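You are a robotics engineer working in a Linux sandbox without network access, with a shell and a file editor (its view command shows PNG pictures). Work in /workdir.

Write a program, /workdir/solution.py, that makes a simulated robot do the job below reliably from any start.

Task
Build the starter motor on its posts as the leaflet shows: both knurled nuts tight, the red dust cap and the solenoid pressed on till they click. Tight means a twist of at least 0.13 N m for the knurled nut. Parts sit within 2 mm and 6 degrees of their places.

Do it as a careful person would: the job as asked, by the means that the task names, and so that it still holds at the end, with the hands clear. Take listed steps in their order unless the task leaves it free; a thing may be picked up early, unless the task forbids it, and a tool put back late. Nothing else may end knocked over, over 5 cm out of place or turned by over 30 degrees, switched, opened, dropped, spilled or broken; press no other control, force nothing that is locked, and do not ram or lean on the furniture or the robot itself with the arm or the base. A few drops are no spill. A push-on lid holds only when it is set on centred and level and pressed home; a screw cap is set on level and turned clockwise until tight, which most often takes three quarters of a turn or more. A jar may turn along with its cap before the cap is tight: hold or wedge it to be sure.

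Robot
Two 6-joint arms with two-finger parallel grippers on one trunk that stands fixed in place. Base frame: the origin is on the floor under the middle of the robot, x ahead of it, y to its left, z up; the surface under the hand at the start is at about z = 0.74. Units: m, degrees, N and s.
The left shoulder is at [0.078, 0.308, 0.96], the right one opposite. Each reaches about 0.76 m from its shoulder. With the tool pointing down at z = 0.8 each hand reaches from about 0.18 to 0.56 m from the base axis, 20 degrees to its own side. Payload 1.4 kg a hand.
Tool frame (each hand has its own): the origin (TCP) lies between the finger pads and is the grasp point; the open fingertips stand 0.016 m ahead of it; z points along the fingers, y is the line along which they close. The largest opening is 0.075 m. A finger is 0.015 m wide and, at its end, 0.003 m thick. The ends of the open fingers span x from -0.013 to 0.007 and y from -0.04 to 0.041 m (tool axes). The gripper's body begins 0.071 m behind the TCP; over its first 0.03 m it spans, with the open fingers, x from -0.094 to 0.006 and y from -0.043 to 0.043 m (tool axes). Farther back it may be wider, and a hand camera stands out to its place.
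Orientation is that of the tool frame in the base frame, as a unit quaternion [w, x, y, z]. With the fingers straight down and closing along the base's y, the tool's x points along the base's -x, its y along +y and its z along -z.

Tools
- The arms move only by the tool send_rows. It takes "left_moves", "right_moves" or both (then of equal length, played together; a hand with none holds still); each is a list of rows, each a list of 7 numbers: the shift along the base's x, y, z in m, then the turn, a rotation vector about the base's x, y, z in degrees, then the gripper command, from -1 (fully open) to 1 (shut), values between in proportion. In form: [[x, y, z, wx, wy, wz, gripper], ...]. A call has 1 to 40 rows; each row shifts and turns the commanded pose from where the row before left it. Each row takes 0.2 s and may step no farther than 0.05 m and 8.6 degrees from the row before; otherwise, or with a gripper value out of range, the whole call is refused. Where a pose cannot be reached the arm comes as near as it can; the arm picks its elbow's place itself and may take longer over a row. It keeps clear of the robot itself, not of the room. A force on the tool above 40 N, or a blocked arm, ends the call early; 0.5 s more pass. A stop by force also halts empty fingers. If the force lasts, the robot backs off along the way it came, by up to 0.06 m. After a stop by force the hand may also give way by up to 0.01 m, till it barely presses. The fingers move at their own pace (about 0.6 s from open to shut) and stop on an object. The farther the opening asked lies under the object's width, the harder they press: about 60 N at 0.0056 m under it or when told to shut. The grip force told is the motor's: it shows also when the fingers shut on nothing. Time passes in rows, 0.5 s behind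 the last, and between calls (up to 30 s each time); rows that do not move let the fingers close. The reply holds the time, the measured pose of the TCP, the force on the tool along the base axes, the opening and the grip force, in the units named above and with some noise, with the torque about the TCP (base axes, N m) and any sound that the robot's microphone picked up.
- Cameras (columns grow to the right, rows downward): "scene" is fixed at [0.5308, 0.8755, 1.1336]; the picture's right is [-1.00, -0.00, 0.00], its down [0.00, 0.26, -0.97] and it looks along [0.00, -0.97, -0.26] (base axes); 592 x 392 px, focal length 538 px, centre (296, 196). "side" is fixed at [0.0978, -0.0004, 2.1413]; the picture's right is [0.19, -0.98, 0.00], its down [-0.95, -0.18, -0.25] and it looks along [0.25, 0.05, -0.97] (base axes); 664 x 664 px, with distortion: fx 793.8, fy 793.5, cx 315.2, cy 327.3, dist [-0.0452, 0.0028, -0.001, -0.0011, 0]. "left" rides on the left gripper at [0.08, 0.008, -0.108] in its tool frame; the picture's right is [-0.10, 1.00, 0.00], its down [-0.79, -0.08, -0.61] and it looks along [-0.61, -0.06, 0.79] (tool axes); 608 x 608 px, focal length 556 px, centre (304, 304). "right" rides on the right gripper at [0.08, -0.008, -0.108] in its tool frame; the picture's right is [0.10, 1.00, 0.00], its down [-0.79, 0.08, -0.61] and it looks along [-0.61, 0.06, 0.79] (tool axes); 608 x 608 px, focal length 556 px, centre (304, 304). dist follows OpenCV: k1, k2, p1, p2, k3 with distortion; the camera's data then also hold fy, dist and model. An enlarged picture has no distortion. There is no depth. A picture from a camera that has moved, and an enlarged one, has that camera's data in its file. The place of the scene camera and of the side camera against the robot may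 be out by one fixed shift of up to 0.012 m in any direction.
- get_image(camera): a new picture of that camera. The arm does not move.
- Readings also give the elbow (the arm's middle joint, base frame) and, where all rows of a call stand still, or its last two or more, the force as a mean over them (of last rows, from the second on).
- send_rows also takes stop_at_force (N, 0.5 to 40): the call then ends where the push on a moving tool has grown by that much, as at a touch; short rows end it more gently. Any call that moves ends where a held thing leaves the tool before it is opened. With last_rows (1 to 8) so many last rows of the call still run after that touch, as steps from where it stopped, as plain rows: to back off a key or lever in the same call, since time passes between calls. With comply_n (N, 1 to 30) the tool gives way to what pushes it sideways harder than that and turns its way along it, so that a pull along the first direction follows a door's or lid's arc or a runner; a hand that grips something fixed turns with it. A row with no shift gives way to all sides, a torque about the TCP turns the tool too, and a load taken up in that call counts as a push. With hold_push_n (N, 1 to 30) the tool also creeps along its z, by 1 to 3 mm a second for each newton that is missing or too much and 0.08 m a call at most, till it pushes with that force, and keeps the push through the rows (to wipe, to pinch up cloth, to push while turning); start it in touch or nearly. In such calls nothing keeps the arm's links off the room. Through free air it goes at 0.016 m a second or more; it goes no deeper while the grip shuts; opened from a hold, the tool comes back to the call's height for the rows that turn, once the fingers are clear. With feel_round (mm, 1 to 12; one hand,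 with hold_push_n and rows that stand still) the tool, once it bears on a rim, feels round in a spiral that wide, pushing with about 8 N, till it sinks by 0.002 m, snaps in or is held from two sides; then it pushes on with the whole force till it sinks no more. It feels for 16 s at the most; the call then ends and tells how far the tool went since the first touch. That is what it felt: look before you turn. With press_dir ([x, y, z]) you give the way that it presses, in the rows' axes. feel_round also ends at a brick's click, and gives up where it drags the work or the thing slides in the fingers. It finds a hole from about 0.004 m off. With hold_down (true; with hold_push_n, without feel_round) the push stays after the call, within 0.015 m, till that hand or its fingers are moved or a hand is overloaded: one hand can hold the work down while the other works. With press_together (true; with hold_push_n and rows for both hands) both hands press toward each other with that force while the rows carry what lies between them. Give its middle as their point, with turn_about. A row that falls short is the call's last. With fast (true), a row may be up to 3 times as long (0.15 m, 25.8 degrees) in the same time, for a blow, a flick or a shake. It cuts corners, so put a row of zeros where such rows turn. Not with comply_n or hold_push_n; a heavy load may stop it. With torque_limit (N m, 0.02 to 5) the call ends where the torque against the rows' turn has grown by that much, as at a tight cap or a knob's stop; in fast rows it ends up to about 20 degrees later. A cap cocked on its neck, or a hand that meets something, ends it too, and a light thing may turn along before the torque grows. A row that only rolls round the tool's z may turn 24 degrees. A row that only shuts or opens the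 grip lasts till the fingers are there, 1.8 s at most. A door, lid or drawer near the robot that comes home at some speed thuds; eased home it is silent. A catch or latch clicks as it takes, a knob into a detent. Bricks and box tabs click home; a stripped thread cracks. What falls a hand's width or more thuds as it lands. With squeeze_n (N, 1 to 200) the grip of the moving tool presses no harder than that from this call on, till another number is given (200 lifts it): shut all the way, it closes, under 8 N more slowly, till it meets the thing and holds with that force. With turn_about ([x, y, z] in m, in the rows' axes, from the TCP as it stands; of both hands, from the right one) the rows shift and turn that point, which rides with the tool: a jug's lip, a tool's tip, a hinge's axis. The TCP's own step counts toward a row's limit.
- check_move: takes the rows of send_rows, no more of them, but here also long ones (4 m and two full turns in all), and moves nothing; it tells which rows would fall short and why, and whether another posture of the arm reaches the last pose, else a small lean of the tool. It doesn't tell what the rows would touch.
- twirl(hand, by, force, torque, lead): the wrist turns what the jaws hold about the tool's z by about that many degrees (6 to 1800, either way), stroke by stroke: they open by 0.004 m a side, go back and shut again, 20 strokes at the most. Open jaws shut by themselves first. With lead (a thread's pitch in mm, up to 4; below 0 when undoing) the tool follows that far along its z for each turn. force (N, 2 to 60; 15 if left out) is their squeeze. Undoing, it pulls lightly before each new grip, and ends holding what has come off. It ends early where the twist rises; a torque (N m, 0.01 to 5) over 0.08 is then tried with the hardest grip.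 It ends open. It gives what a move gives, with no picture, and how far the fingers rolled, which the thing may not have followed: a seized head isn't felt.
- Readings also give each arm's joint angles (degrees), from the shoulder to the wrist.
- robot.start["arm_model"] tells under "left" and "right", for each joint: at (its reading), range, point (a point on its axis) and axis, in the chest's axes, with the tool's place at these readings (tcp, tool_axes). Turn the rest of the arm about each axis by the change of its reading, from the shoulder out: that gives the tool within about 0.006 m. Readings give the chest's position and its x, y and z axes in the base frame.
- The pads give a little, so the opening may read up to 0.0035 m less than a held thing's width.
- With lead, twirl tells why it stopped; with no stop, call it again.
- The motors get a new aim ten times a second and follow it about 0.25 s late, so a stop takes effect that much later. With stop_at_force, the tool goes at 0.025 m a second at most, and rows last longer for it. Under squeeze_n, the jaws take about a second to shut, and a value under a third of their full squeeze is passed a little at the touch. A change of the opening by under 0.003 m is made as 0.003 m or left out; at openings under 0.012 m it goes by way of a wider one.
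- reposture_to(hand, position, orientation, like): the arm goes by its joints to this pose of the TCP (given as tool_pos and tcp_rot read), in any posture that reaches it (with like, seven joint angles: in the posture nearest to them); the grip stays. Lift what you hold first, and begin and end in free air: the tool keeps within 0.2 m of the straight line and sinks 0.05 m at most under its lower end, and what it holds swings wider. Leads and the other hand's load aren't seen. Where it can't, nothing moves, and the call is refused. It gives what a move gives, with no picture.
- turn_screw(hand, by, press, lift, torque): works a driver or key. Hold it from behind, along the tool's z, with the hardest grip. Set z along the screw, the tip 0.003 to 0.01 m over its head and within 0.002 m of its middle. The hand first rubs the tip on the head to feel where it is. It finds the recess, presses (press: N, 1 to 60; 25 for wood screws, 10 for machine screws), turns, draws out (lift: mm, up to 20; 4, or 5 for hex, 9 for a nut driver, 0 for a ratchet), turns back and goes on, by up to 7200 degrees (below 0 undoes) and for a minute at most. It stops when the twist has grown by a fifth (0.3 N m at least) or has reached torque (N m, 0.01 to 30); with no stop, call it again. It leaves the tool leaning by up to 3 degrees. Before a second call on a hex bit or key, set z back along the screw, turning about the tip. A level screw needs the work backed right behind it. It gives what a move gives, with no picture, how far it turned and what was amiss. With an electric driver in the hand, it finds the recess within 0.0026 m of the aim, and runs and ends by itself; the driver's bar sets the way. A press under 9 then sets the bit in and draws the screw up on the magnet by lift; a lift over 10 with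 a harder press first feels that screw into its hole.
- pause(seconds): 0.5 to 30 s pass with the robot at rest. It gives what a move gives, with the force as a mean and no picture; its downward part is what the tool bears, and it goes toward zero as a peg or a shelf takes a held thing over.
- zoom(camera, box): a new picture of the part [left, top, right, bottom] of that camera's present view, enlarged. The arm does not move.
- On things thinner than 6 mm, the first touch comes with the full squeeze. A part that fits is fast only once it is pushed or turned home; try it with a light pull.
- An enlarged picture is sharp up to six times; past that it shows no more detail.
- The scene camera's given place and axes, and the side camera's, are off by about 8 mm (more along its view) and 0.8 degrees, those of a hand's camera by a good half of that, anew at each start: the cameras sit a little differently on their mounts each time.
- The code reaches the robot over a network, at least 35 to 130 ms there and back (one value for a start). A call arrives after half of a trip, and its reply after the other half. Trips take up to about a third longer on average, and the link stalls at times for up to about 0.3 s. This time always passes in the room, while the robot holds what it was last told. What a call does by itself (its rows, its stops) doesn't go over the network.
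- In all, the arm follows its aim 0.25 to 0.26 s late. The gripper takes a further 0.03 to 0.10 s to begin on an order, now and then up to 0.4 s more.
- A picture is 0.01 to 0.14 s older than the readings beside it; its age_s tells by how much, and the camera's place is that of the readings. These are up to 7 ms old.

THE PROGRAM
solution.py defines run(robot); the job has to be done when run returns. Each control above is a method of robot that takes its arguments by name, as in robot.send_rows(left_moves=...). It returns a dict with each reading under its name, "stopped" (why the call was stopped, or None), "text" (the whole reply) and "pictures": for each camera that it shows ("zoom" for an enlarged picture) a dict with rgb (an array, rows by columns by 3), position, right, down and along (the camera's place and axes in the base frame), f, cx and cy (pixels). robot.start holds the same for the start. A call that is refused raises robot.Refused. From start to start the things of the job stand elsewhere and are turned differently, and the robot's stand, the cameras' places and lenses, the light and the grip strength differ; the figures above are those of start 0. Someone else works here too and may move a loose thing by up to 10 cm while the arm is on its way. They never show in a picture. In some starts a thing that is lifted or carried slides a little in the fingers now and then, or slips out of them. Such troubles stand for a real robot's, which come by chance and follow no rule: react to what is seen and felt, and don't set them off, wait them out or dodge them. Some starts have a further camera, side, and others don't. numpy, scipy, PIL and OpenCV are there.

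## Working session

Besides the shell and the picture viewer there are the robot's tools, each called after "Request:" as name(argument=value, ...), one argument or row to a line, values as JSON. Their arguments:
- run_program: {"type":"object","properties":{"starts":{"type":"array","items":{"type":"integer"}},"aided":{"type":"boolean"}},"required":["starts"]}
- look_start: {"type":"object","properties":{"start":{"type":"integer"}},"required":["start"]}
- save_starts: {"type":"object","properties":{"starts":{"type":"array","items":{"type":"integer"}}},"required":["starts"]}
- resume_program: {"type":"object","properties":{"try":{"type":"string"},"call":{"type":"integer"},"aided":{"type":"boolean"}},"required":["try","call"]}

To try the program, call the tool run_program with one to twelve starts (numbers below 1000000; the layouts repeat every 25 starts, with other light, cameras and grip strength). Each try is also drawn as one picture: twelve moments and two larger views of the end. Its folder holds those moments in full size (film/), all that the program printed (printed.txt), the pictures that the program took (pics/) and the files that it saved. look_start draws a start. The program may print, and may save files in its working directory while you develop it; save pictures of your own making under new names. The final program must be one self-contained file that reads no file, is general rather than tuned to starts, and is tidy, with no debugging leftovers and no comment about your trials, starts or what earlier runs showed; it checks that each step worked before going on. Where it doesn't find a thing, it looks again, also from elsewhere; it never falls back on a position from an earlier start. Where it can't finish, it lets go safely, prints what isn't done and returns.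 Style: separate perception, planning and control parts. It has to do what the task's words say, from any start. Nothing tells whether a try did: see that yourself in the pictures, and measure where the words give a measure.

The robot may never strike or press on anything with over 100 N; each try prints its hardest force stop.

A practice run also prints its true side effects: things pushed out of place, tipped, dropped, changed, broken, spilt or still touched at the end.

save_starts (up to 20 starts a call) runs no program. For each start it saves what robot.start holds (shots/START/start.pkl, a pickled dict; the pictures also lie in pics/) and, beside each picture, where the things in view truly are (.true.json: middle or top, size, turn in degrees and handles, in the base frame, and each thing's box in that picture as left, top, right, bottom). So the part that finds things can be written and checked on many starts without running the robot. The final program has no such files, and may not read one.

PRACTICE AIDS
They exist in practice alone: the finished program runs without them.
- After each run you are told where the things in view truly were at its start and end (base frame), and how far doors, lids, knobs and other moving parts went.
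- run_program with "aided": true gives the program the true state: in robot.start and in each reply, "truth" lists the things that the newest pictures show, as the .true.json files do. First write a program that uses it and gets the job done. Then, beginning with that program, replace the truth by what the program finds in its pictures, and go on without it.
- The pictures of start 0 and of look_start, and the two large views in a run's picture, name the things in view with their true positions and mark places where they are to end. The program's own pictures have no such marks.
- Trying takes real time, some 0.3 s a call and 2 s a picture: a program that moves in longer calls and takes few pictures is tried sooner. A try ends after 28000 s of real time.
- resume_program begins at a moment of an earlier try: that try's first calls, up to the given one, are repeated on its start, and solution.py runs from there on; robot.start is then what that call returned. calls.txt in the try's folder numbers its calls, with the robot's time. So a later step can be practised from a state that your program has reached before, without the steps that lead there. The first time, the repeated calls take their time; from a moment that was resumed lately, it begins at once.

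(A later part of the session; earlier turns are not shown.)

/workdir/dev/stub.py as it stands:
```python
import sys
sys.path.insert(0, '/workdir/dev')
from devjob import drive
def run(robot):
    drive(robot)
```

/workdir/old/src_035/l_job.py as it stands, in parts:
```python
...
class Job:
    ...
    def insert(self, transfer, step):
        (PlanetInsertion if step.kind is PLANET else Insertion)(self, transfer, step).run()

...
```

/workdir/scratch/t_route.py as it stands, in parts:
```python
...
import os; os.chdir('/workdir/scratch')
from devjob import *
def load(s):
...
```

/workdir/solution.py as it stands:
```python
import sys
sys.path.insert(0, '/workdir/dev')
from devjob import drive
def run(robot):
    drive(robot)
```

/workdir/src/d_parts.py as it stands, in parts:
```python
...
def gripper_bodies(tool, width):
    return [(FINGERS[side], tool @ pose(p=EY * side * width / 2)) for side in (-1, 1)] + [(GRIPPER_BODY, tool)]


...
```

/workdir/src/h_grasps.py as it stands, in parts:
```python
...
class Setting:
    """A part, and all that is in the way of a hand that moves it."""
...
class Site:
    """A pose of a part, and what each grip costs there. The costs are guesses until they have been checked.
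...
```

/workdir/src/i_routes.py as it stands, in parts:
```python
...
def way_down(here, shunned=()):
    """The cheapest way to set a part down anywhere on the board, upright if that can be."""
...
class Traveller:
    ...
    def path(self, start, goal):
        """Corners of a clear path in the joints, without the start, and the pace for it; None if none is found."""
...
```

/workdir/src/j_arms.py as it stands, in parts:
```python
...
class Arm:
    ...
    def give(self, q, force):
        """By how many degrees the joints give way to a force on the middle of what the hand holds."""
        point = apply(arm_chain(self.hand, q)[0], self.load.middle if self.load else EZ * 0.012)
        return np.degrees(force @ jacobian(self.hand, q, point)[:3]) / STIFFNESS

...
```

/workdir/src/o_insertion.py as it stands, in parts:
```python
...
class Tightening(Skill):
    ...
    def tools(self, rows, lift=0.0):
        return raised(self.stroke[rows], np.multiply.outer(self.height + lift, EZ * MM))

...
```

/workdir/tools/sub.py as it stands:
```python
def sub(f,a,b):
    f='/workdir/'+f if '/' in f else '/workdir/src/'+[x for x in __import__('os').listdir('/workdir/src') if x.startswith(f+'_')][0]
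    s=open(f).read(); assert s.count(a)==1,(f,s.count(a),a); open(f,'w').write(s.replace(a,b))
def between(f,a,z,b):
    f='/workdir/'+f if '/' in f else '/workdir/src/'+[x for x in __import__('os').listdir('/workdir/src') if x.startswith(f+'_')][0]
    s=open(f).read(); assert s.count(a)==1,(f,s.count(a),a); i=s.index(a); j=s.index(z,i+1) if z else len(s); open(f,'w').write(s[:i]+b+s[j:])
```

```bash
cd /workdir/scratch && export OMP_NUM_THREADS=1; sed 's#^from devjob import \*#sys.path.insert(0,"/workdir/src_042"); import p_job\nfrom devjob import *#' t_route.py > t_route_old.py; (timeout 250 python3 t_route_old.py 14:frame 4:frame 5:spring > a.txt 2>&1 & timeout 280 python3 t_route.py 8 11 12 16 17 18 19 23 > b.txt 2>&1; wait); cat a.txt b.txt; grep -l "" ../runs/*start14/notes.txt ../runs/*start39/notes.txt ../runs/*start29/notes.txt ../runs/*start4/notes.txt 2>/dev/null; grep -h "==.*frame" ../runs/*start39/notes.txt ../runs/043_start29/notes.txt
```

```text
196 MB 14 [430. 104.] 56s frame(597,193 t180):[brush plate l1.9 to [350. 224.] t0]*[brush plate l1.9 to [350. 224.] t0]*[brush plate l1.9 to [350. 224.] t0]*[brush plate l1.9 to [350. 224.] t0]*[brush plate l1.9 to [350. 224.] t0]* 56s
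196 MB 4 [414.  55.] 64s frame(530,301 t180):l1.2>[solenoid l2.1 to [349. -65.] t90]*[return spring r1.6 to [ 334. -200.] t0]*[solenoid r2.0 to [349. 205.] t0]*l1.1> 64s
196 MB 5 [436.   2.] 3s sprin(622,-17 t90):NONE 3s
177 MB 8 [428.  52.] 32s fork(579,59 t0):l3.4>l2.5 3s | frame(493,342 t13):l1.5>l0.7 10s
183 MB 11 [430. -45.] 32s frame(623,198 t15):l1.6>r0.8 10s
185 MB 12 [427.  56.] 45s fork(599,102 t0):l2.1>l2.6 3s | plane(576,41 t0):l8.7 7s | cap(284,37 t0):r2.5>l1.7 6s | solen(631,-191 t90):r1.8>r1.0 4s
185 MB 16 [379. 107.] 53s fork(569,152 t15):l2.0>l2.6 5s | frame(522,331 t0):l1.2>l0.6 26s
189 MB 17 [376. 104.] 32s nut(223,205 t180):r3.6>l3.0>r1.9 8s
189 MB 18 [379.  11.] 29s fork(581,-8 t23):r2.7>l2.6 3s | plane(463,-178 t0):r6.1 0s
189 MB 19 [417.  56.] 35s fork(558,36 t0):r2.7>r3.1 4s | frame(559,114 t0):l1.1>l0.8 9s | solen(566,-277 t90):r4.2 1s
../runs/036_start14/notes.txt
../runs/041_start39/notes.txt
../runs/043_start29/notes.txt
../runs/036_start4/notes.txt
247 795.5 == kind field frame hand left cost 1.3 tilt 40.0 lift 0.0 direct False
254 842.6 == kind field frame hand right cost 0.9 tilt 30.0 lift 0.0 direct True
263 886.4 == kind field frame hand right cost 1.0 tilt 40.0 lift 0.0 direct True
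```

```bash
cd /workdir && cat > /tmp/e9.py <<'EOF'
import sys; sys.path.insert(0,'/workdir/tools')
from sub import *
between('i','''            tool = transfer.source.tools(transfer.take.index)''','''            if move:''','''            tools = transfer.source.tools(transfer.take.index), transfer.target.tools(transfer.give.index)
            shunned = [body for tool in tools for body in gripper_bodies(tool, FULL_OPENING) + [(CAMERA_BODY, tool)]]
            move = way_down(Site(Setting(world, rival), rival.T), shunned + [(thing.kind.shape, transfer.target.T), rival.body])
''')
EOF
python3 /tmp/e9.py; cd scratch; export OMP_NUM_THREADS=1; (timeout 250 python3 t_route.py 14:frame 5:plan > a.txt 2>&1 & timeout 280 python3 t_route.py 4:frame 9:plan > b.txt 2>&1; wait); cat a.txt b.txt
```

```text
196 MB 14 [430. 104.] 23s frame(597,193 t180):[brush plate l2.0 to [425. 314.] t0]*l1.2>l3.6>r1.8 23s
214 MB 5 [436.   2.] 23s carri(579,-337 t0):r3.1 4s | plane(267,-101 t0):r5.4 1s | plane(569,77 t0):r2.9>l4.3 3s | plane(571,147 t0):[field frame l1.0 to [372. 197.] t0]*l6.5 16s
196 MB 4 [414.  55.] 26s frame(530,301 t180):l1.2>[solenoid l2.2 to [349. 205.] t90]*r1.1>r3.6>r2.1 26s
215 MB 9 [423.  52.] 20s carri(623,142 t0):l3.1 3s | plane(618,-88 t0):r2.9>l4.5 1s | plane(582,-12 t0):[field frame l1.0 to [ 461. -114.] t0]*l8.5*>l4.2 16s | plane(251,-169 t0):r4.8 0s
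```

```bash
cd /workdir && rm -rf src_045 && cp -r src src_045 && cp dev/stub.py solution.py && python3 tools/build.py /tmp/clean.py
```

```text
4057 lines; longest 156
```

Request:
run_program(
  starts=[56,58,61,63,64,66,67,68,69,72,73,74],
)

```text
start 56: the program ran to its end; ended at 1726 s after 1089 calls; force stops 0; side effects: none; picture: runs/045_start56/film.png
truly, at the start (base frame, m): pinion drive middle [0.323, 0.106, 0.773], turned 101.0 degrees; shift fork middle [0.598, 0.141, 0.76], turned -90.0 degrees; ring gear middle [0.313, 0.412, 0.75], turned -41.0 degrees; planet carrier middle [0.469, -0.218, 0.753], turned -149.0 degrees; planet gear middle [0.336, 0.162, 0.756], turned -157.0 degrees; planet gear middle [0.532, 0.049, 0.756], turned 87.0 degrees; planet gear middle [0.397, -0.141, 0.756], turned -29.0 degrees; gear cover plate middle [0.377, 0.293, 0.758], turned -161.0 degrees; starter armature middle [0.434, -0.019, 0.803], turned 15.0 degrees; field frame middle [0.271, 0.32, 0.786], turned 128.0 degrees; brush plate middle [0.454, 0.225, 0.759], turned -90.0 degrees; end bracket middle [0.607, 0.27, 0.763], turned -142.0 degrees; solenoid plunger middle [0.652, -0.138, 0.762], turned 80.0 degrees; return spring middle [0.373, 0.177, 0.763], turned 156.0 degrees; knurled nut middle [0.565, -0.147, 0.758], turned 162.0 degrees; knurled nut middle [0.324, -0.2, 0.748], turned -4.0 degrees
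truly, at the end (base frame, m): pinion drive middle [0.427, 0.105, 0.785], turned 59.0 degrees; shift fork middle [0.426, 0.077, 0.807], turned -90.0 degrees; ring gear middle [0.427, 0.105, 0.817], turned -21.0 degrees; planet carrier middle [0.427, 0.105, 0.79], turned 33.0 degrees; planet gear middle [0.421, 0.093, 0.819], turned -17.0 degrees; planet gear middle [0.42, 0.116, 0.819], turned 178.0 degrees; gear cover plate middle [0.427, 0.104, 0.83], turned 141.0 degrees; starter armature middle [0.427, 0.104, 0.866], turned -2.0 degrees; field frame middle [0.427, 0.105, 0.856], turned -89.0 degrees; brush plate middle [0.427, 0.104, 0.899], turned -90.0 degrees; end bracket middle [0.427, 0.104, 0.91], turned -90.0 degrees; solenoid plunger middle [0.427, 0.047, 0.829], turned 128.0 degrees; knurled nut middle [0.465, 0.105, 0.918], turned 159.0 degrees; knurled nut middle [0.389, 0.105, 0.917], turned 150.0 degrees; dust cap middle [0.427, 0.104, 0.919], turned 137.0 degrees; starter solenoid coil middle [0.427, 0.047, 0.853], turned -90.0 degrees

start 58: the program ran to its end; ended at 1904 s after 1272 calls; force stops 0; side effects: none; picture: runs/045_start58/film.png
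truly, at the start (base frame, m): pinion drive middle [0.537, 0.0, 0.773], turned -62.0 degrees; shift fork middle [0.58, 0.063, 0.76], turned 14.0 degrees; ring gear middle [0.273, 0.147, 0.75], turned 156.0 degrees; planet carrier middle [0.623, -0.067, 0.773], turned 60.0 degrees; planet gear middle [0.553, -0.135, 0.756], turned -137.0 degrees; planet gear middle [0.508, 0.163, 0.756], turned 175.0 degrees; planet gear middle [0.48, -0.151, 0.756], turned -130.0 degrees; gear cover plate middle [0.634, 0.264, 0.746], turned 66.0 degrees; starter armature middle [0.565, 0.151, 0.803], turned 160.0 degrees; field frame middle [0.493, 0.346, 0.786], turned 179.0 degrees; brush plate middle [0.42, 0.177, 0.759], turned -172.0 degrees; end bracket middle [0.401, 0.321, 0.762], turned -100.0 degrees; solenoid plunger middle [0.263, -0.078, 0.762], turned -137.0 degrees; return spring middle [0.391, -0.1, 0.763], turned -136.0 degrees; knurled nut middle [0.641, -0.192, 0.746], turned -7.0 degrees; dust cap middle [0.323, 0.051, 0.758], turned -102.0 degrees
truly, at the end (base frame, m): pinion drive middle [0.427, 0.055, 0.785], turned -64.0 degrees; shift fork middle [0.427, 0.028, 0.807], turned -90.0 degrees; ring gear middle [0.427, 0.055, 0.817], turned -114.0 degrees; planet carrier middle [0.427, 0.055, 0.79], turned 152.0 degrees; planet gear middle [0.421, 0.043, 0.819], turned -140.0 degrees; planet gear middle [0.441, 0.056, 0.819], turned -6.0 degrees; planet gear middle [0.42, 0.067, 0.819], turned -142.0 degrees; gear cover plate middle [0.427, 0.055, 0.83], turned -21.0 degrees; starter armature middle [0.427, 0.055, 0.866], turned 167.0 degrees; field frame middle [0.427, 0.055, 0.856], turned -89.0 degrees; brush plate middle [0.427, 0.055, 0.899],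 turned 180.0 degrees; end bracket middle [0.427, 0.054, 0.91], turned 90.0 degrees; solenoid plunger middle [0.427, -0.003, 0.829], turned -167.0 degrees; return spring middle [0.426, -0.003, 0.852], turned -117.0 degrees; knurled nut middle [0.465, 0.055, 0.918], turned 129.0 degrees; knurled nut middle [0.389, 0.055, 0.917], turned -51.0 degrees

start 61: the program ran to its end; ended at 1729 s after 1138 calls; force stops 0; side effects: none; picture: runs/045_start61/film.png
truly, at the start (base frame, m): pinion drive middle [0.62, 0.011, 0.761], turned 60.0 degrees; shift fork middle [0.316, -0.089, 0.76], turned -118.0 degrees; ring gear middle [0.34, 0.206, 0.762], turned 61.0 degrees; planet carrier middle [0.543, -0.044, 0.785], turned 72.0 degrees; planet gear middle [0.277, 0.045, 0.744], turned -5.0 degrees; planet gear middle [0.277, -0.315, 0.744], turned 89.0 degrees; planet gear middle [0.348, -0.243, 0.756], turned -8.0 degrees; gear cover plate middle [0.361, 0.088, 0.758], turned 13.0 degrees; starter armature middle [0.521, 0.253, 0.791], turned -79.0 degrees; field frame middle [0.621, 0.199, 0.786], turned 54.0 degrees; brush plate middle [0.454, 0.075, 0.759], turned -90.0 degrees; end bracket middle [0.447, 0.168, 0.764], turned -90.0 degrees; solenoid plunger middle [0.524, 0.035, 0.774], turned -162.0 degrees; return spring middle [0.281, -0.203, 0.751], turned -172.0 degrees; knurled nut middle [0.448, -0.176, 0.758], turned 55.0 degrees; knurled nut middle [0.6, -0.261, 0.758], turned -36.0 degrees
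truly, at the end (base frame, m): pinion drive middle [0.427, -0.045, 0.785], turned 120.0 degrees; shift fork middle [0.426, -0.073, 0.807], turned -90.0 degrees; ring gear middle [0.427, -0.045, 0.817], turned 98.0 degrees; planet carrier middle [0.427, -0.045, 0.79], turned 31.0 degrees; planet gear middle [0.42, -0.034, 0.819], turned 79.0 degrees; planet gear middle [0.421, -0.057, 0.819], turned 67.0 degrees; planet gear middle [0.44, -0.045, 0.819], turned 71.0 degrees; gear cover plate middle [0.427, -0.045, 0.83], turned -47.0 degrees; starter armature middle [0.427, -0.045, 0.866], turned -84.0 degrees; field frame middle [0.427, -0.045, 0.856], turned -92.0 degrees; brush plate middle [0.427, -0.045, 0.899], turned -90.0 degrees; end bracket middle [0.427, -0.046, 0.91], turned -90.0 degrees; knurled nut middle [0.389, -0.045, 0.917], turned 13.0 degrees; knurled nut middle [0.465, -0.045, 0.918], turned -34.0 degrees; dust cap middle [0.427, -0.046, 0.919], turned 176.0 degrees; starter solenoid coil middle [0.427, -0.103, 0.853], turned -89.0 degrees

start 63: the program ran to its end; ended at 1749 s after 1161 calls; force stops 0; side effects: none; picture: runs/045_start63/film.png
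truly, at the start (base frame, m): pinion drive middle [0.637, -0.039, 0.761], turned 151.0 degrees; shift fork middle [0.287, 0.054, 0.753], turned 122.0 degrees; ring gear middle [0.3, 0.383, 0.757], turned -5.0 degrees; planet carrier middle [0.65, -0.164, 0.773], turned -32.0 degrees; planet gear middle [0.371, 0.24, 0.756], turned -90.0 degrees; planet gear middle [0.521, 0.135, 0.756], turned -11.0 degrees; planet gear middle [0.314, 0.139, 0.756], turned -163.0 degrees; gear cover plate middle [0.346, -0.049, 0.758], turned 100.0 degrees; starter armature middle [0.597, 0.128, 0.803], turned 114.0 degrees; field frame middle [0.629, 0.328, 0.786], turned -70.0 degrees; brush plate middle [0.454, 0.225, 0.759], turned -90.0 degrees; end bracket middle [0.472, 0.329, 0.764], turned -157.0 degrees; solenoid plunger middle [0.363, -0.24, 0.762], turned 167.0 degrees; return spring middle [0.53, 0.019, 0.763], turned 0.0 degrees; knurled nut middle [0.275, 0.276, 0.746], turned 91.0 degrees; knurled nut middle [0.406, -0.184, 0.758], turned 82.0 degrees
truly, at the end (base frame, m): pinion drive middle [0.427, 0.105, 0.785], turned 151.0 degrees; shift fork middle [0.427, 0.077, 0.807], turned -90.0 degrees; ring gear middle [0.428, 0.105, 0.817], turned 160.0 degrees; planet carrier middle [0.427, 0.105, 0.79], turned 27.0 degrees; planet gear middle [0.441, 0.104, 0.819], turned 154.0 degrees; planet gear middle [0.42, 0.094, 0.819], turned 3.0 degrees; planet gear middle [0.421, 0.117, 0.819], turned -116.0 degrees; gear cover plate middle [0.428, 0.105, 0.83], turned 106.0 degrees; starter armature middle [0.428, 0.104, 0.866], turned 122.0 degrees; field frame middle [0.428, 0.104, 0.856], turned -91.0 degrees; brush plate middle [0.428, 0.104, 0.899], turned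 -90.0 degrees; end bracket middle [0.428, 0.104, 0.91], turned 90.0 degrees; solenoid plunger middle [0.427, 0.047, 0.829], turned -132.0 degrees; return spring middle [0.428, 0.047, 0.852], turned 29.0 degrees; knurled nut middle [0.389, 0.105, 0.917], turned 23.0 degrees; knurled nut middle [0.465, 0.105, 0.918], turned 112.0 degrees

start 64: the program ran to its end; ended at 1651 s after 1065 calls; force stops 0; side effects: none; picture: runs/045_start64/film.png
truly, at the start (base frame, m): pinion drive middle [0.587, -0.008, 0.773], turned -81.0 degrees; shift fork middle [0.537, 0.08, 0.76], turned 85.0 degrees; ring gear middle [0.631, 0.275, 0.75], turned -85.0 degrees; planet carrier middle [0.622, -0.149, 0.773], turned -59.0 degrees; planet gear middle [0.638, -0.072, 0.744], turned 168.0 degrees; planet gear middle [0.276, 0.005, 0.744], turned -175.0 degrees; planet gear middle [0.412, -0.115, 0.756], turned 114.0 degrees; gear cover plate middle [0.303, 0.225, 0.758], turned 111.0 degrees; starter armature middle [0.478, 0.412, 0.791], turned -55.0 degrees; field frame middle [0.593, 0.195, 0.792], turned 98.0 degrees; brush plate middle [0.401, 0.239, 0.759], turned -68.0 degrees; end bracket middle [0.339, 0.371, 0.763], turned 45.0 degrees; solenoid plunger middle [0.52, -0.083, 0.774], turned -64.0 degrees; return spring middle [0.335, 0.119, 0.763], turned 123.0 degrees; knurled nut middle [0.275, -0.082, 0.746], turned 27.0 degrees; knurled nut middle [0.319, 0.044, 0.758], turned -117.0 degrees
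truly, at the end (base frame, m): pinion drive middle [0.427, 0.105, 0.785], turned -1.0 degrees; shift fork middle [0.427, 0.078, 0.807], turned -91.0 degrees; ring gear middle [0.427, 0.105, 0.817], turned 127.0 degrees; planet carrier middle [0.427, 0.105, 0.79], turned 31.0 degrees; planet gear middle [0.42, 0.093, 0.819], turned 126.0 degrees; planet gear middle [0.44, 0.105, 0.819], turned -77.0 degrees; planet gear middle [0.42, 0.116, 0.819], turned 12.0 degrees; gear cover plate middle [0.427, 0.105, 0.83], turned 137.0 degrees; field frame middle [0.427, 0.105, 0.856], turned -88.0 degrees; brush plate middle [0.427, 0.105, 0.899], turned -90.0 degrees; end bracket middle [0.427, 0.104, 0.91], turned -90.0 degrees; solenoid plunger middle [0.427, 0.047, 0.829], turned -23.0 degrees; return spring middle [0.427, 0.047, 0.852], turned 106.0 degrees; knurled nut middle [0.389, 0.105, 0.917], turned -11.0 degrees; knurled nut middle [0.465, 0.105, 0.918], turned -161.0 degrees; dust cap middle [0.427, 0.104, 0.919], turned -52.0 degrees

start 66: the program ran to its end; ended at 1481 s after 954 calls; force stops 0; side effects: none; picture: runs/045_start66/film.png
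truly, at the start (base frame, m): pinion drive middle [0.478, 0.121, 0.773], turned 86.0 degrees; shift fork middle [0.569, 0.149, 0.756], turned 0.0 degrees; ring gear middle [0.269, 0.402, 0.75], turned 92.0 degrees; planet carrier middle [0.234, -0.123, 0.773], turned 5.0 degrees; planet gear middle [0.328, -0.005, 0.756], turned -1.0 degrees; planet gear middle [0.398, -0.131, 0.756], turned -36.0 degrees; planet gear middle [0.601, -0.02, 0.744], turned -165.0 degrees; gear cover plate middle [0.256, 0.13, 0.758], turned 10.0 degrees; starter armature middle [0.263, 0.045, 0.803], turned -144.0 degrees; field frame middle [0.521, 0.329, 0.792], turned 56.0 degrees; brush plate middle [0.404, 0.225, 0.759], turned -90.0 degrees; end bracket middle [0.392, 0.357, 0.764], turned -136.0 degrees; solenoid plunger middle [0.231, -0.209, 0.762], turned -103.0 degrees; return spring middle [0.528, -0.22, 0.751], turned -96.0 degrees; knurled nut middle [0.297, -0.229, 0.746], turned 43.0 degrees; knurled nut middle [0.371, -0.09, 0.758], turned -65.0 degrees
truly, at the end (base frame, m): pinion drive middle [0.376, 0.105, 0.785], turned 89.0 degrees; shift fork middle [0.377, 0.078, 0.807], turned -89.0 degrees; ring gear middle [0.377, 0.105, 0.817], turned 144.0 degrees; planet carrier middle [0.377, 0.105, 0.79], turned 31.0 degrees; planet gear middle [0.39, 0.105, 0.819], turned -145.0 degrees; planet gear middle [0.37, 0.117, 0.819], turned -172.0 degrees; planet gear middle [0.37, 0.093, 0.819], turned 131.0 degrees; starter armature middle [0.377, 0.105, 0.866], turned -110.0 degrees; field frame middle [0.377, 0.105, 0.856], turned -88.0 degrees; brush plate middle [0.377, 0.105, 0.899], turned -89.0 degrees; end bracket middle [0.377, 0.105, 0.91], turned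 -90.0 degrees; solenoid plunger middle [0.377, 0.047, 0.829], turned -179.0 degrees; return spring middle [0.377, 0.047, 0.852], turned -68.0 degrees; knurled nut middle [0.415, 0.105, 0.918], turned 69.0 degrees; knurled nut middle [0.339, 0.105, 0.917], turned -91.0 degrees; dust cap middle [0.377, 0.105, 0.919], turned -42.0 degrees

start 67: the program ran to its end; ended at 1521 s after 972 calls; force stops 0; side effects: none; picture: runs/045_start67/film.png
truly, at the start (base frame, m): pinion drive middle [0.507, -0.236, 0.761], turned -142.0 degrees; shift fork middle [0.508, 0.074, 0.76], turned -135.0 degrees; ring gear middle [0.247, 0.135, 0.76], turned 154.0 degrees; planet carrier middle [0.562, 0.206, 0.773], turned 115.0 degrees; planet gear middle [0.41, -0.132, 0.756], turned 37.0 degrees; planet gear middle [0.592, -0.138, 0.744], turned 8.0 degrees; planet gear middle [0.35, -0.092, 0.756], turned -54.0 degrees; gear cover plate middle [0.271, 0.423, 0.746], turned -130.0 degrees; starter armature middle [0.303, 0.247, 0.803], turned -79.0 degrees; field frame middle [0.537, 0.316, 0.792], turned -157.0 degrees; brush plate middle [0.433, 0.203, 0.759], turned -96.0 degrees; end bracket middle [0.428, 0.396, 0.752], turned -80.0 degrees; solenoid plunger middle [0.585, 0.026, 0.762], turned 136.0 degrees; return spring middle [0.232, -0.072, 0.751], turned -121.0 degrees; knurled nut middle [0.269, -0.043, 0.758], turned 58.0 degrees; knurled nut middle [0.225, 0.207, 0.746], turned -106.0 degrees
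truly, at the end (base frame, m): pinion drive middle [0.377, 0.105, 0.785], turned -153.0 degrees; shift fork middle [0.377, 0.078, 0.807], turned -91.0 degrees; ring gear middle [0.377, 0.105, 0.817], turned -52.0 degrees; planet carrier middle [0.377, 0.105, 0.79], turned 152.0 degrees; planet gear middle [0.369, 0.116, 0.819], turned -85.0 degrees; planet gear middle [0.37, 0.093, 0.819], turned 56.0 degrees; planet gear middle [0.39, 0.105, 0.819], turned 35.0 degrees; gear cover plate middle [0.377, 0.105, 0.83], turned 105.0 degrees; starter armature middle [0.377, 0.105, 0.866], turned -73.0 degrees; field frame middle [0.377, 0.105, 0.856], turned -88.0 degrees; brush plate middle [0.377, 0.105, 0.899], turned -90.0 degrees; end bracket middle [0.377, 0.104, 0.91], turned -90.0 degrees; solenoid plunger middle [0.376, 0.047, 0.829], turned -175.0 degrees; return spring middle [0.376, 0.047, 0.852], turned 117.0 degrees; knurled nut middle [0.415, 0.105, 0.918], turned 68.0 degrees; knurled nut middle [0.339, 0.105, 0.917], turned -169.0 degrees

start 68: the program ran to its end; ended at 1489 s after 1007 calls; force stops 0; side effects: none; picture: runs/045_start68/film.png
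truly, at the start (base frame, m): pinion drive middle [0.576, -0.208, 0.761], turned -88.0 degrees; shift fork middle [0.579, -0.017, 0.752], turned -34.0 degrees; ring gear middle [0.422, 0.317, 0.75], turned -90.0 degrees; planet carrier middle [0.507, 0.106, 0.785], turned 91.0 degrees; planet gear middle [0.461, -0.184, 0.756], turned -46.0 degrees; planet gear middle [0.574, -0.315, 0.744], turned -153.0 degrees; planet gear middle [0.228, -0.086, 0.744], turned -20.0 degrees; gear cover plate middle [0.288, 0.084, 0.758], turned 19.0 degrees; starter armature middle [0.569, 0.066, 0.791], turned -4.0 degrees; field frame middle [0.583, 0.275, 0.78], turned -150.0 degrees; brush plate middle [0.404, 0.125, 0.759], turned -90.0 degrees; end bracket middle [0.397, 0.218, 0.764], turned -90.0 degrees; solenoid plunger middle [0.506, -0.251, 0.774], turned -143.0 degrees; return spring middle [0.337, -0.284, 0.763], turned 24.0 degrees; knurled nut middle [0.626, -0.098, 0.746], turned -179.0 degrees; knurled nut middle [0.297, -0.324, 0.746], turned -31.0 degrees
truly, at the end (base frame, m): pinion drive middle [0.377, 0.005, 0.785], turned -30.0 degrees; shift fork middle [0.376, -0.023, 0.807], turned -90.0 degrees; ring gear middle [0.377, 0.005, 0.817], turned 37.0 degrees; planet carrier middle [0.377, 0.005, 0.79], turned 31.0 degrees; planet gear middle [0.37, 0.017, 0.819], turned -23.0 degrees; planet gear middle [0.39, 0.005, 0.819], turned 36.0 degrees; planet gear middle [0.37, -0.007, 0.819], turned -32.0 degrees; gear cover plate middle [0.376, 0.005, 0.83], turned -9.0 degrees; starter armature middle [0.376, 0.004, 0.866], turned -5.0 degrees; field frame middle [0.377, 0.004, 0.856], turned -88.0 degrees; brush plate middle [0.377, 0.004, 0.899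], turned -90.0 degrees; end bracket middle [0.376, 0.004, 0.91], turned -90.0 degrees; solenoid plunger middle [0.377, -0.053, 0.829], turned -84.0 degrees; return spring middle [0.376, -0.053, 0.852], turned -18.0 degrees; knurled nut middle [0.415, 0.005, 0.918], turned 161.0 degrees; knurled nut middle [0.339, 0.005, 0.917], turned -64.0 degrees

start 69: the program ran to its end; ended at 1665 s after 1109 calls; force stops 0; side effects: none; picture: runs/045_start69/film.png
truly, at the start (base frame, m): pinion drive middle [0.633, -0.072, 0.761], turned 130.0 degrees; shift fork middle [0.569, 0.035, 0.76], turned 174.0 degrees; ring gear middle [0.28, 0.27, 0.756], turned 151.0 degrees; planet carrier middle [0.643, 0.188, 0.773], turned 94.0 degrees; planet gear middle [0.638, -0.169, 0.744], turned 138.0 degrees; planet gear middle [0.284, -0.108, 0.744], turned -158.0 degrees; planet gear middle [0.281, 0.115, 0.744], turned -178.0 degrees; gear cover plate middle [0.353, -0.083, 0.758], turned 170.0 degrees; starter armature middle [0.51, 0.351, 0.791], turned -179.0 degrees; field frame middle [0.569, 0.115, 0.792], turned 100.0 degrees; brush plate middle [0.408, 0.139, 0.759], turned -101.0 degrees; end bracket middle [0.447, 0.268, 0.764], turned -90.0 degrees; solenoid plunger middle [0.632, -0.214, 0.762], turned 78.0 degrees; return spring middle [0.36, -0.263, 0.751], turned -6.0 degrees; knurled nut middle [0.386, -0.23, 0.758], turned 1.0 degrees; knurled nut middle [0.265, 0.184, 0.746], turned -132.0 degrees
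truly, at the end (base frame, m): pinion drive middle [0.427, 0.055, 0.785], turned -180.0 degrees; shift fork middle [0.427, 0.028, 0.807], turned -89.0 degrees; ring gear middle [0.427, 0.055, 0.817], turned -123.0 degrees; planet carrier middle [0.427, 0.055, 0.79], turned 33.0 degrees; planet gear middle [0.419, 0.067, 0.819], turned -118.0 degrees; planet gear middle [0.42, 0.043, 0.819], turned -7.0 degrees; planet gear middle [0.44, 0.056, 0.819], turned -149.0 degrees; gear cover plate middle [0.427, 0.055, 0.83], turned -142.0 degrees; starter armature middle [0.427, 0.055, 0.866], turned 158.0 degrees; field frame middle [0.427, 0.055, 0.856], turned -89.0 degrees; brush plate middle [0.427, 0.055, 0.899], turned -90.0 degrees; end bracket middle [0.427, 0.055, 0.91], turned -90.0 degrees; solenoid plunger middle [0.427, -0.002, 0.829], turned 129.0 degrees; return spring middle [0.427, -0.003, 0.852], turned 46.0 degrees; knurled nut middle [0.465, 0.055, 0.918], turned 11.0 degrees; knurled nut middle [0.389, 0.055, 0.917], turned 147.0 degrees

start 72: the program ran to its end; ended at 1849 s after 1171 calls; force stops 0; side effects: none; picture: runs/045_start72/film.png
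truly, at the start (base frame, m): pinion drive middle [0.424, -0.181, 0.773], turned 47.0 degrees; shift fork middle [0.575, 0.258, 0.76], turned -160.0 degrees; ring gear middle [0.346, 0.273, 0.762], turned -73.0 degrees; planet carrier middle [0.275, -0.049, 0.773], turned -66.0 degrees; planet gear middle [0.6, -0.225, 0.744], turned -99.0 degrees; planet gear middle [0.542, 0.195, 0.756], turned -125.0 degrees; planet gear middle [0.31, -0.226, 0.744], turned 102.0 degrees; gear cover plate middle [0.297, 0.052, 0.757], turned -116.0 degrees; starter armature middle [0.319, 0.153, 0.803], turned 80.0 degrees; field frame middle [0.656, 0.364, 0.77], turned 110.0 degrees; brush plate middle [0.438, 0.257, 0.759], turned -60.0 degrees; end bracket middle [0.445, 0.391, 0.758], turned 31.0 degrees; solenoid plunger middle [0.484, -0.164, 0.774], turned -159.0 degrees; return spring middle [0.323, -0.181, 0.763], turned 160.0 degrees; knurled nut middle [0.273, -0.141, 0.746], turned -47.0 degrees; knurled nut middle [0.263, 0.121, 0.746], turned 167.0 degrees
truly, at the end (base frame, m): pinion drive middle [0.427, 0.105, 0.785], turned 39.0 degrees; shift fork middle [0.427, 0.078, 0.807], turned -91.0 degrees; ring gear middle [0.427, 0.105, 0.817], turned -29.0 degrees; planet carrier middle [0.427, 0.105, 0.79], turned 28.0 degrees; planet gear middle [0.42, 0.094, 0.819], turned -159.0 degrees; planet gear middle [0.421, 0.117, 0.819], turned 63.0 degrees; planet gear middle [0.441, 0.105, 0.819], turned 36.0 degrees; gear cover plate middle [0.427, 0.105, 0.83], turned -29.0 degrees; starter armature middle [0.427, 0.105, 0.866], turned 50.0 degrees; field frame middle [0.427, 0.105, 0.856], turned -92.0 degrees; brush plate middle [0.427, 0.105, 0.899],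 turned -91.0 degrees; end bracket middle [0.427, 0.104, 0.91], turned -90.0 degrees; solenoid plunger middle [0.427, 0.047, 0.829], turned -125.0 degrees; return spring middle [0.427, 0.047, 0.852], turned -178.0 degrees; knurled nut middle [0.389, 0.105, 0.917], turned -101.0 degrees; knurled nut middle [0.465, 0.105, 0.918], turned 130.0 degrees

start 73: the program ran to its end; ended at 1446 s after 947 calls; force stops 0; side effects: none; picture: runs/045_start73/film.png
truly, at the start (base frame, m): pinion drive middle [0.209, -0.015, 0.773], turned -96.0 degrees; shift fork middle [0.471, -0.092, 0.76], turned -67.0 degrees; ring gear middle [0.205, 0.281, 0.762], turned 114.0 degrees; planet carrier middle [0.513, -0.233, 0.773], turned -159.0 degrees; planet gear middle [0.276, -0.293, 0.744], turned 125.0 degrees; planet gear middle [0.421, 0.156, 0.756], turned -126.0 degrees; planet gear middle [0.461, 0.02, 0.756], turned 164.0 degrees; gear cover plate middle [0.534, 0.158, 0.746], turned -15.0 degrees; starter armature middle [0.342, 0.346, 0.791], turned -58.0 degrees; field frame middle [0.53, 0.353, 0.77], turned -41.0 degrees; brush plate middle [0.354, 0.175, 0.759], turned -90.0 degrees; end bracket middle [0.362, 0.265, 0.764], turned -88.0 degrees; solenoid plunger middle [0.222, 0.159, 0.774], turned 73.0 degrees; return spring middle [0.181, -0.062, 0.751], turned 150.0 degrees; knurled nut middle [0.481, -0.173, 0.758], turned 62.0 degrees; knurled nut middle [0.274, -0.128, 0.758], turned 24.0 degrees
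truly, at the end (base frame, m): pinion drive middle [0.327, 0.055, 0.785], turned 179.0 degrees; shift fork middle [0.327, 0.028, 0.807], turned -90.0 degrees; ring gear middle [0.326, 0.055, 0.817], turned 7.0 degrees; planet carrier middle [0.327, 0.055, 0.79], turned -91.0 degrees; planet gear middle [0.32, 0.044, 0.819], turned 48.0 degrees; planet gear middle [0.32, 0.067, 0.819], turned 10.0 degrees; planet gear middle [0.341, 0.055, 0.819], turned 16.0 degrees; gear cover plate middle [0.326, 0.055, 0.83], turned 167.0 degrees; starter armature middle [0.326, 0.055, 0.866], turned -122.0 degrees; field frame middle [0.326, 0.055, 0.856], turned -88.0 degrees; brush plate middle [0.326, 0.055, 0.899], turned -90.0 degrees; end bracket middle [0.326, 0.055, 0.91], turned -90.0 degrees; solenoid plunger middle [0.326, -0.003, 0.829], turned -54.0 degrees; return spring middle [0.326, -0.003, 0.852], turned 0.0 degrees; knurled nut middle [0.365, 0.055, 0.918], turned 65.0 degrees; knurled nut middle [0.289, 0.055, 0.917], turned -10.0 degrees

start 74: the program ran to its end; ended at 378 s after 132 calls; force stops 0; side effects: none; picture: runs/045_start74/film.png
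truly, at the start (base frame, m): pinion drive middle [0.604, -0.378, 0.761], turned 161.0 degrees; shift fork middle [0.66, 0.065, 0.757], turned -63.0 degrees; ring gear middle [0.361, 0.177, 0.762], turned -104.0 degrees; planet carrier middle [0.316, 0.003, 0.773], turned -178.0 degrees; planet gear middle [0.31, -0.064, 0.744], turned 125.0 degrees; planet gear middle [0.348, -0.321, 0.747], turned -90.0 degrees; planet gear middle [0.379, -0.045, 0.756], turned -111.0 degrees; gear cover plate middle [0.38, -0.208, 0.758], turned -32.0 degrees; starter armature middle [0.518, 0.258, 0.791], turned 35.0 degrees; field frame middle [0.643, 0.157, 0.792], turned 37.0 degrees; brush plate middle [0.502, 0.043, 0.759], turned 139.0 degrees; end bracket middle [0.497, 0.168, 0.764], turned -90.0 degrees; solenoid plunger middle [0.683, -0.108, 0.751], turned -90.0 degrees; return spring middle [0.41, -0.35, 0.751], turned 155.0 degrees; knurled nut middle [0.424, -0.298, 0.758], turned 104.0 degrees; knurled nut middle [0.7, -0.207, 0.746], turned -65.0 degrees
truly, at the end (base frame, m): pinion drive middle [0.477, -0.045, 0.785], turned -126.0 degrees; shift fork middle [0.66, 0.065, 0.757], turned -63.0 degrees; ring gear middle [0.361, 0.177, 0.762], turned -104.0 degrees; planet carrier middle [0.316, 0.003, 0.773], turned -178.0 degrees; planet gear middle [0.31, -0.064, 0.744], turned 125.0 degrees; planet gear middle [0.348, -0.321, 0.747], turned -90.0 degrees; planet gear middle [0.379, -0.045, 0.756], turned -111.0 degrees; gear cover plate middle [0.38, -0.208, 0.758], turned -32.0 degrees; starter armature middle [0.518, 0.258, 0.791], turned 35.0 degrees; field frame middle [0.643, 0.157, 0.792], turned 37.0 degrees; brush plate middle [0.502, 0.043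, 0.759], turned 139.0 degrees; end bracket middle [0.497, 0.168, 0.764], turned -90.0 degrees; solenoid plunger middle [0.683, -0.108, 0.751], turned -90.0 degrees; return spring middle [0.41, -0.35, 0.751], turned 155.0 degrees; knurled nut middle [0.424, -0.298, 0.758], turned 104.0 degrees; knurled nut middle [0.7, -0.207, 0.746], turned -65.0 degrees
```

```bash
cd /workdir && cat tools/sum.sh && sh tools/sum.sh 045 2>&1 | cut -c1-220
```

```text
# sum.sh RUN : troubles and outcomes of each start
for d in /workdir/runs/$1_start*; do echo "== $(basename $d)"; grep -E "TROUBLE|GAVE|DONE|CRASH|Error|STEP end|^  File.*src" $d/notes.txt | sed -e 's/ TROUBLE trouble//' | cut -c1-150 | awk '{k=$0; sub(/^ *[0-9]+ [0-9.]+ /,"",k); if(k==p){n++}else{if(n)print "   (x" n+1 ")"; n=0; print}; p=k} END{if(n)print "   (x" n+1 ")"}'; done
== 045_start56
 70 168.7 the pinion drive has shifted in the hand
160 502.5 the grip has missed the planet gear
167 552.3 the planet gear lies too deep in the hand
   (x2)
205 693.1 the planet gear is not where it was
DONE
STEP end call 1089 t 1726 real 3515 in calls 2987 cpu 256 MB 364
== 045_start58
 68 159.6 the pinion drive has shifted in the hand
   (x2)
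284 902.5 the brush plate has left the hand
355 1075.1 the end bracket does not go in
   (x2)
600 1785.9 the solenoid is not where it was
DONE
STEP end call 1272 t 1904 real 4253 in calls 3738 cpu 244 MB 347
== 045_start61
 62 132.2 the pinion drive has shifted in the hand
   (x3)
195 658.7 the planet gear is not where it was
DONE
STEP end call 1138 t 1729 real 3618 in calls 3116 cpu 240 MB 356
== 045_start63
 83 205.0 the pinion drive has shifted in the hand
196 625.0 the planet gear lies too deep in the hand
237 785.4 the gear cover plate has left the hand
266 896.3 the field frame is not where it was
276 935.2 the field frame has left the hand
305 1008.4 the hand has met something
507 1675.6 the solenoid lies otherwise than was planned for
DONE
STEP end call 1161 t 1749 real 3529 in calls 3032 cpu 229 MB 362
== 045_start64
 70 159.4 the pinion drive has shifted in the hand
168 482.4 the planet gear lies too deep in the hand
176 529.1 the planet gear has left the hand
373 1133.7 the knurled nut lies otherwise than was planned for
   (x4)
DONE
STEP end call 1065 t 1651 real 3407 in calls 2921 cpu 227 MB 387
== 045_start66
122 333.9 the planet gear is not where it was
140 398.4 the planet gear lies too deep in the hand
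164 465.9 there is no clear way
171 516.7 the planet gear lies too deep in the hand
DONE
STEP end call 954 t 1481 real 3053 in calls 2590 cpu 208 MB 351
== 045_start67
 63 143.8 the pinion drive has shifted in the hand
 71 194.2 the pinion drive is not where it was
140 459.6 the planet gear lies too deep in the hand
148 492.6 a move was cut short
173 567.5 the grip has missed the planet gear
DONE
STEP end call 972 t 1521 real 3031 in calls 2545 cpu 215 MB 348
== 045_start68
 85 219.4 the shift fork is not where it was
315 912.6 the knurled nut is not where it was
DONE
STEP end call 1007 t 1489 real 3012 in calls 2526 cpu 211 MB 372
== 045_start69
DONE
STEP end call 1109 t 1665 real 3265 in calls 2783 cpu 224 MB 369
== 045_start72
 68 169.7 the pinion drive has shifted in the hand
224 656.1 the planet gear lies too deep in the hand
   (x2)
283 905.5 the field frame lies otherwise than was planned for
   (x2)
296 973.5 the field frame has left the hand
398 1303.3 the hand has met something
511 1746.0 the solenoid lies otherwise than was planned for
DONE
STEP end call 1171 t 1849 real 3610 in calls 3036 cpu 297 MB 377
== 045_start73
191 536.2 the gear cover plate has left the hand
412 1284.2 the return spring can't be gripped where it seems to lie
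437 1366.7 a move was cut short
DONE
STEP end call 947 t 1446 real 3019 in calls 2579 cpu 187 MB 337
== 045_start74
 82 191.5 the shift fork can't be gripped where it seems to lie
   (x7)
GAVE UP the shift fork could not be put in its place ['fit the shift fork']
STEP end call 132 t 378 real 713 in calls 267 cpu 168 MB 375
```

```bash
cd /workdir && sed -n 55,100p runs/045_start74/notes.txt | cut -c1-260; ls runs/045_start74/*.pkl; cat scratch/t_at.py
```

```text
 55 79.8 candidate kind return spring merit 0.3 credit 0.34 at [388.97 -50.88 758.32] score [0.4  0.31 0.37] n [112 111 112]
 56 79.8 candidate kind return spring merit 0.25 credit 0.43 at [319.05 -67.58 745.99] score [0.42 0.34 0.51] n [112  55 112]
 57 79.8 found missing ['solenoid'] doubtful [('knurled nut', np.float64(0.74))]
 58 124.6 candidate kind solenoid merit 0.24 credit 0.29 at [ 651.77 -210.18  771.62] score [0.44 0.44 0.49] n [379 480 467]
 59 124.6 candidate kind solenoid merit 0.13 credit 0.02 at [ 645.22 -173.25  772.25] score [0.3  0.32 0.34] n [163 263 200]
 60 124.6 candidate kind solenoid merit 0.07 credit 0.09 at [ 687.86 -195.64  760.36] score [0.18 0.12 0.25] n [233 300 253]
 61 124.6 candidate kind knurled nut merit 0.49 credit 0.82 at [ 431.16 -304.08  758.38] score [0.8  0.75 0.93] n [107 118 107]
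 62 124.6 candidate kind knurled nut merit 0.17 credit 0.2 at [ 679.2  -202.13  748.64] score [0.35 0.48 0.27] n [111 119 108]
 63 124.6 candidate kind knurled nut merit 0.16 credit 0.12 at [ 431.19 -293.73  759.52] score [0.13 0.41 0.12] n [162 232 129]
 64 124.6 found missing ['solenoid'] doubtful []
 65 141.1 candidate kind solenoid merit 0.24 credit 0.29 at [ 651.77 -210.18  771.62] score [0.44 0.44 0.49] n [379 480 467]
 66 141.1 candidate kind solenoid merit 0.13 credit 0.02 at [ 645.22 -173.25  772.25] score [0.3  0.32 0.34] n [163 263 200]
 67 141.1 candidate kind solenoid merit 0.07 credit 0.09 at [ 687.86 -195.64  760.36] score [0.18 0.12 0.25] n [233 300 253]
 68 141.1 found missing ['solenoid'] doubtful []
FOUND field frame 0.83 [654 151 791] t0, dust cap 0.81 [ 332 -113  745] t0, armature 0.80 [528 251 790] t0, brush plate 0.81 [511  37 758] t0, ring gear 0.80 [370 171 761] t0, gear cover plate 0.87 [ 388 -213  758] t0, pinion drive 0.85 [ 612 -386  760] t0, en
STEP s0 call 58 t 141 real 374 in calls 95 cpu 62 MB 375
 69 141.1 == kind pinion drive hand right cost 3.2 tilt 60.0 lift 0.009000000000000001 direct True
 70 151.3 locate score [0.67] n [330] moved [-0.36  1.98  0.73  0.13  0.44  0.94] paint 0.66
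 71 156.4 at grip miss [-0.17 -0.37  0.58 -0.35 -0.36 -0.12]
 72 158.1 shut width 0.0211 miss [-0.55  0.23  0.34 -0.27 -0.24  0.1 ]
 73 181.2 load score [0.79 0.87] n [194 217] anchors [0.79 0.8 ] moved [ 0.17 -1.06  1.05  0.16 -0.41  0.1 ]
 74 181.2 miss miss [-0.74  2.96 -7.39  0.25  0.28  0.22] foot [ 1.72 -2.63 50.39]
 75 183.1 load score [0.82 0.85] n [125 189] anchors [0.77 0.81] moved [ 0.08  0.1  -0.14  0.08 -0.05  0.01]
 76 183.1 miss miss [ 0.46  0.55  1.62 -0.39 -0.06 -0.19] foot [ 0.52 -0.23 41.38]
 77 184.7 swing foot [-1.14  0.15 37.99] strain [-0.03  0.11 -0.21  0.43  0.16 -0.14]
 78 185.8 swing foot [-0.68  0.52 37.62] strain [-0.06  0.12 -0.19  0.64  0.15 -0.16]
 79 186.8 swing foot [-0.33  0.56 36.94] strain [-0.06  0.12 -0.22  0.86  0.14 -0.17]
 80 188.5 down foot [ 0.3   0.38 19.4 ] strain [ 0.16 -0.29 -0.    0.52  0.47 -0.47]
 81 191.5 after score [0.   0.84] n [  0 174] moved [ 0.18  0.23  0.47  0.03  0.12 -0.01] anchors [0.92 0.8 ] paint 0.92
STEP s1 call 85 t 192 real 453 in calls 158 cpu 69 MB 375
 82 191.5 TROUBLE trouble the shift fork can't be gripped where it seems to lie
 83 229.1 candidate kind shift fork merit 0.34 credit 0.8 at [671.25  56.54 754.18] score [0.87 0.8  0.74] n [208 200 207]
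 84 229.1 found missing [] doubtful []
 85 229.1 found missing [] doubtful []
 86 229.1 found missing [] doubtful []
FOUND shift fork 0.80 [671  57 756] t30
 87 229.1 TROUBLE trouble the shift fork can't be gripped where it seems to lie
 88 254.9 candidate kind shift fork merit 0.31 credit 0.8 at [669.56  58.51 756.46] score [0.82 0.8  0.79] n [212 207 201]
 89 254.9 found missing [] doubtful []
 90 254.9 found missing [] doubtful []
 91 254.9 found missing [] doubtful []
FOUND shift fork 0.80 [670  59 756] t30
 92 254.9 TROUBLE trouble the shift fork can't be gripped where it seems to lie
 93 281.1 candidate kind shift fork merit 0.29 credit 0.78 at [668.83  58.29 756.94] score [0.82 0.8  0.73] n [202 197 183]
 94 281.1 found missing [] doubtful []
 95 281.1 found missing [] doubtful []
runs/045_start74/crash.pkl
runs/045_start74/end.pkl
runs/045_start74/find068.pkl
runs/045_start74/find086.pkl
runs/045_start74/find091.pkl
runs/045_start74/find096.pkl
runs/045_start74/find101.pkl
runs/045_start74/find106.pkl
runs/045_start74/find111.pkl
runs/045_start74/log.pkl
runs/045_start74/s0.pkl
runs/045_start74/s1.pkl
"""t_at.py RUN/findNNN.pkl x y z half"""
import sys; sys.path.insert(0,'/workdir/dev')
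from devjob import *
ims=[]
for f in sys.argv[1].split(','):
  job=restore('/workdir/runs/'+f); V=job.saved['views']; p=np.array(list(map(float,sys.argv[2:5])))*MM
  for v in V:
    u=v.project(p)
    if v.shows(u,30):
        h=float(sys.argv[5])*MM/v.pixel_size(p); S=350; A=np.array([[S/2/h,0,S/2-u[0]*S/2/h],[0,S/2/h,S/2-u[1]*S/2/h]])
        ims.append(cv2.warpAffine(draw(v,[],[]),A,(S,S),flags=cv2.INTER_CUBIC))
ims=ims[:8]
while len(ims)%4: ims.append(np.zeros_like(ims[0]))
cv2.imwrite('o.jpg',np.vstack([np.hstack(ims[i:i+4]) for i in range(0,len(ims),4)]))
```

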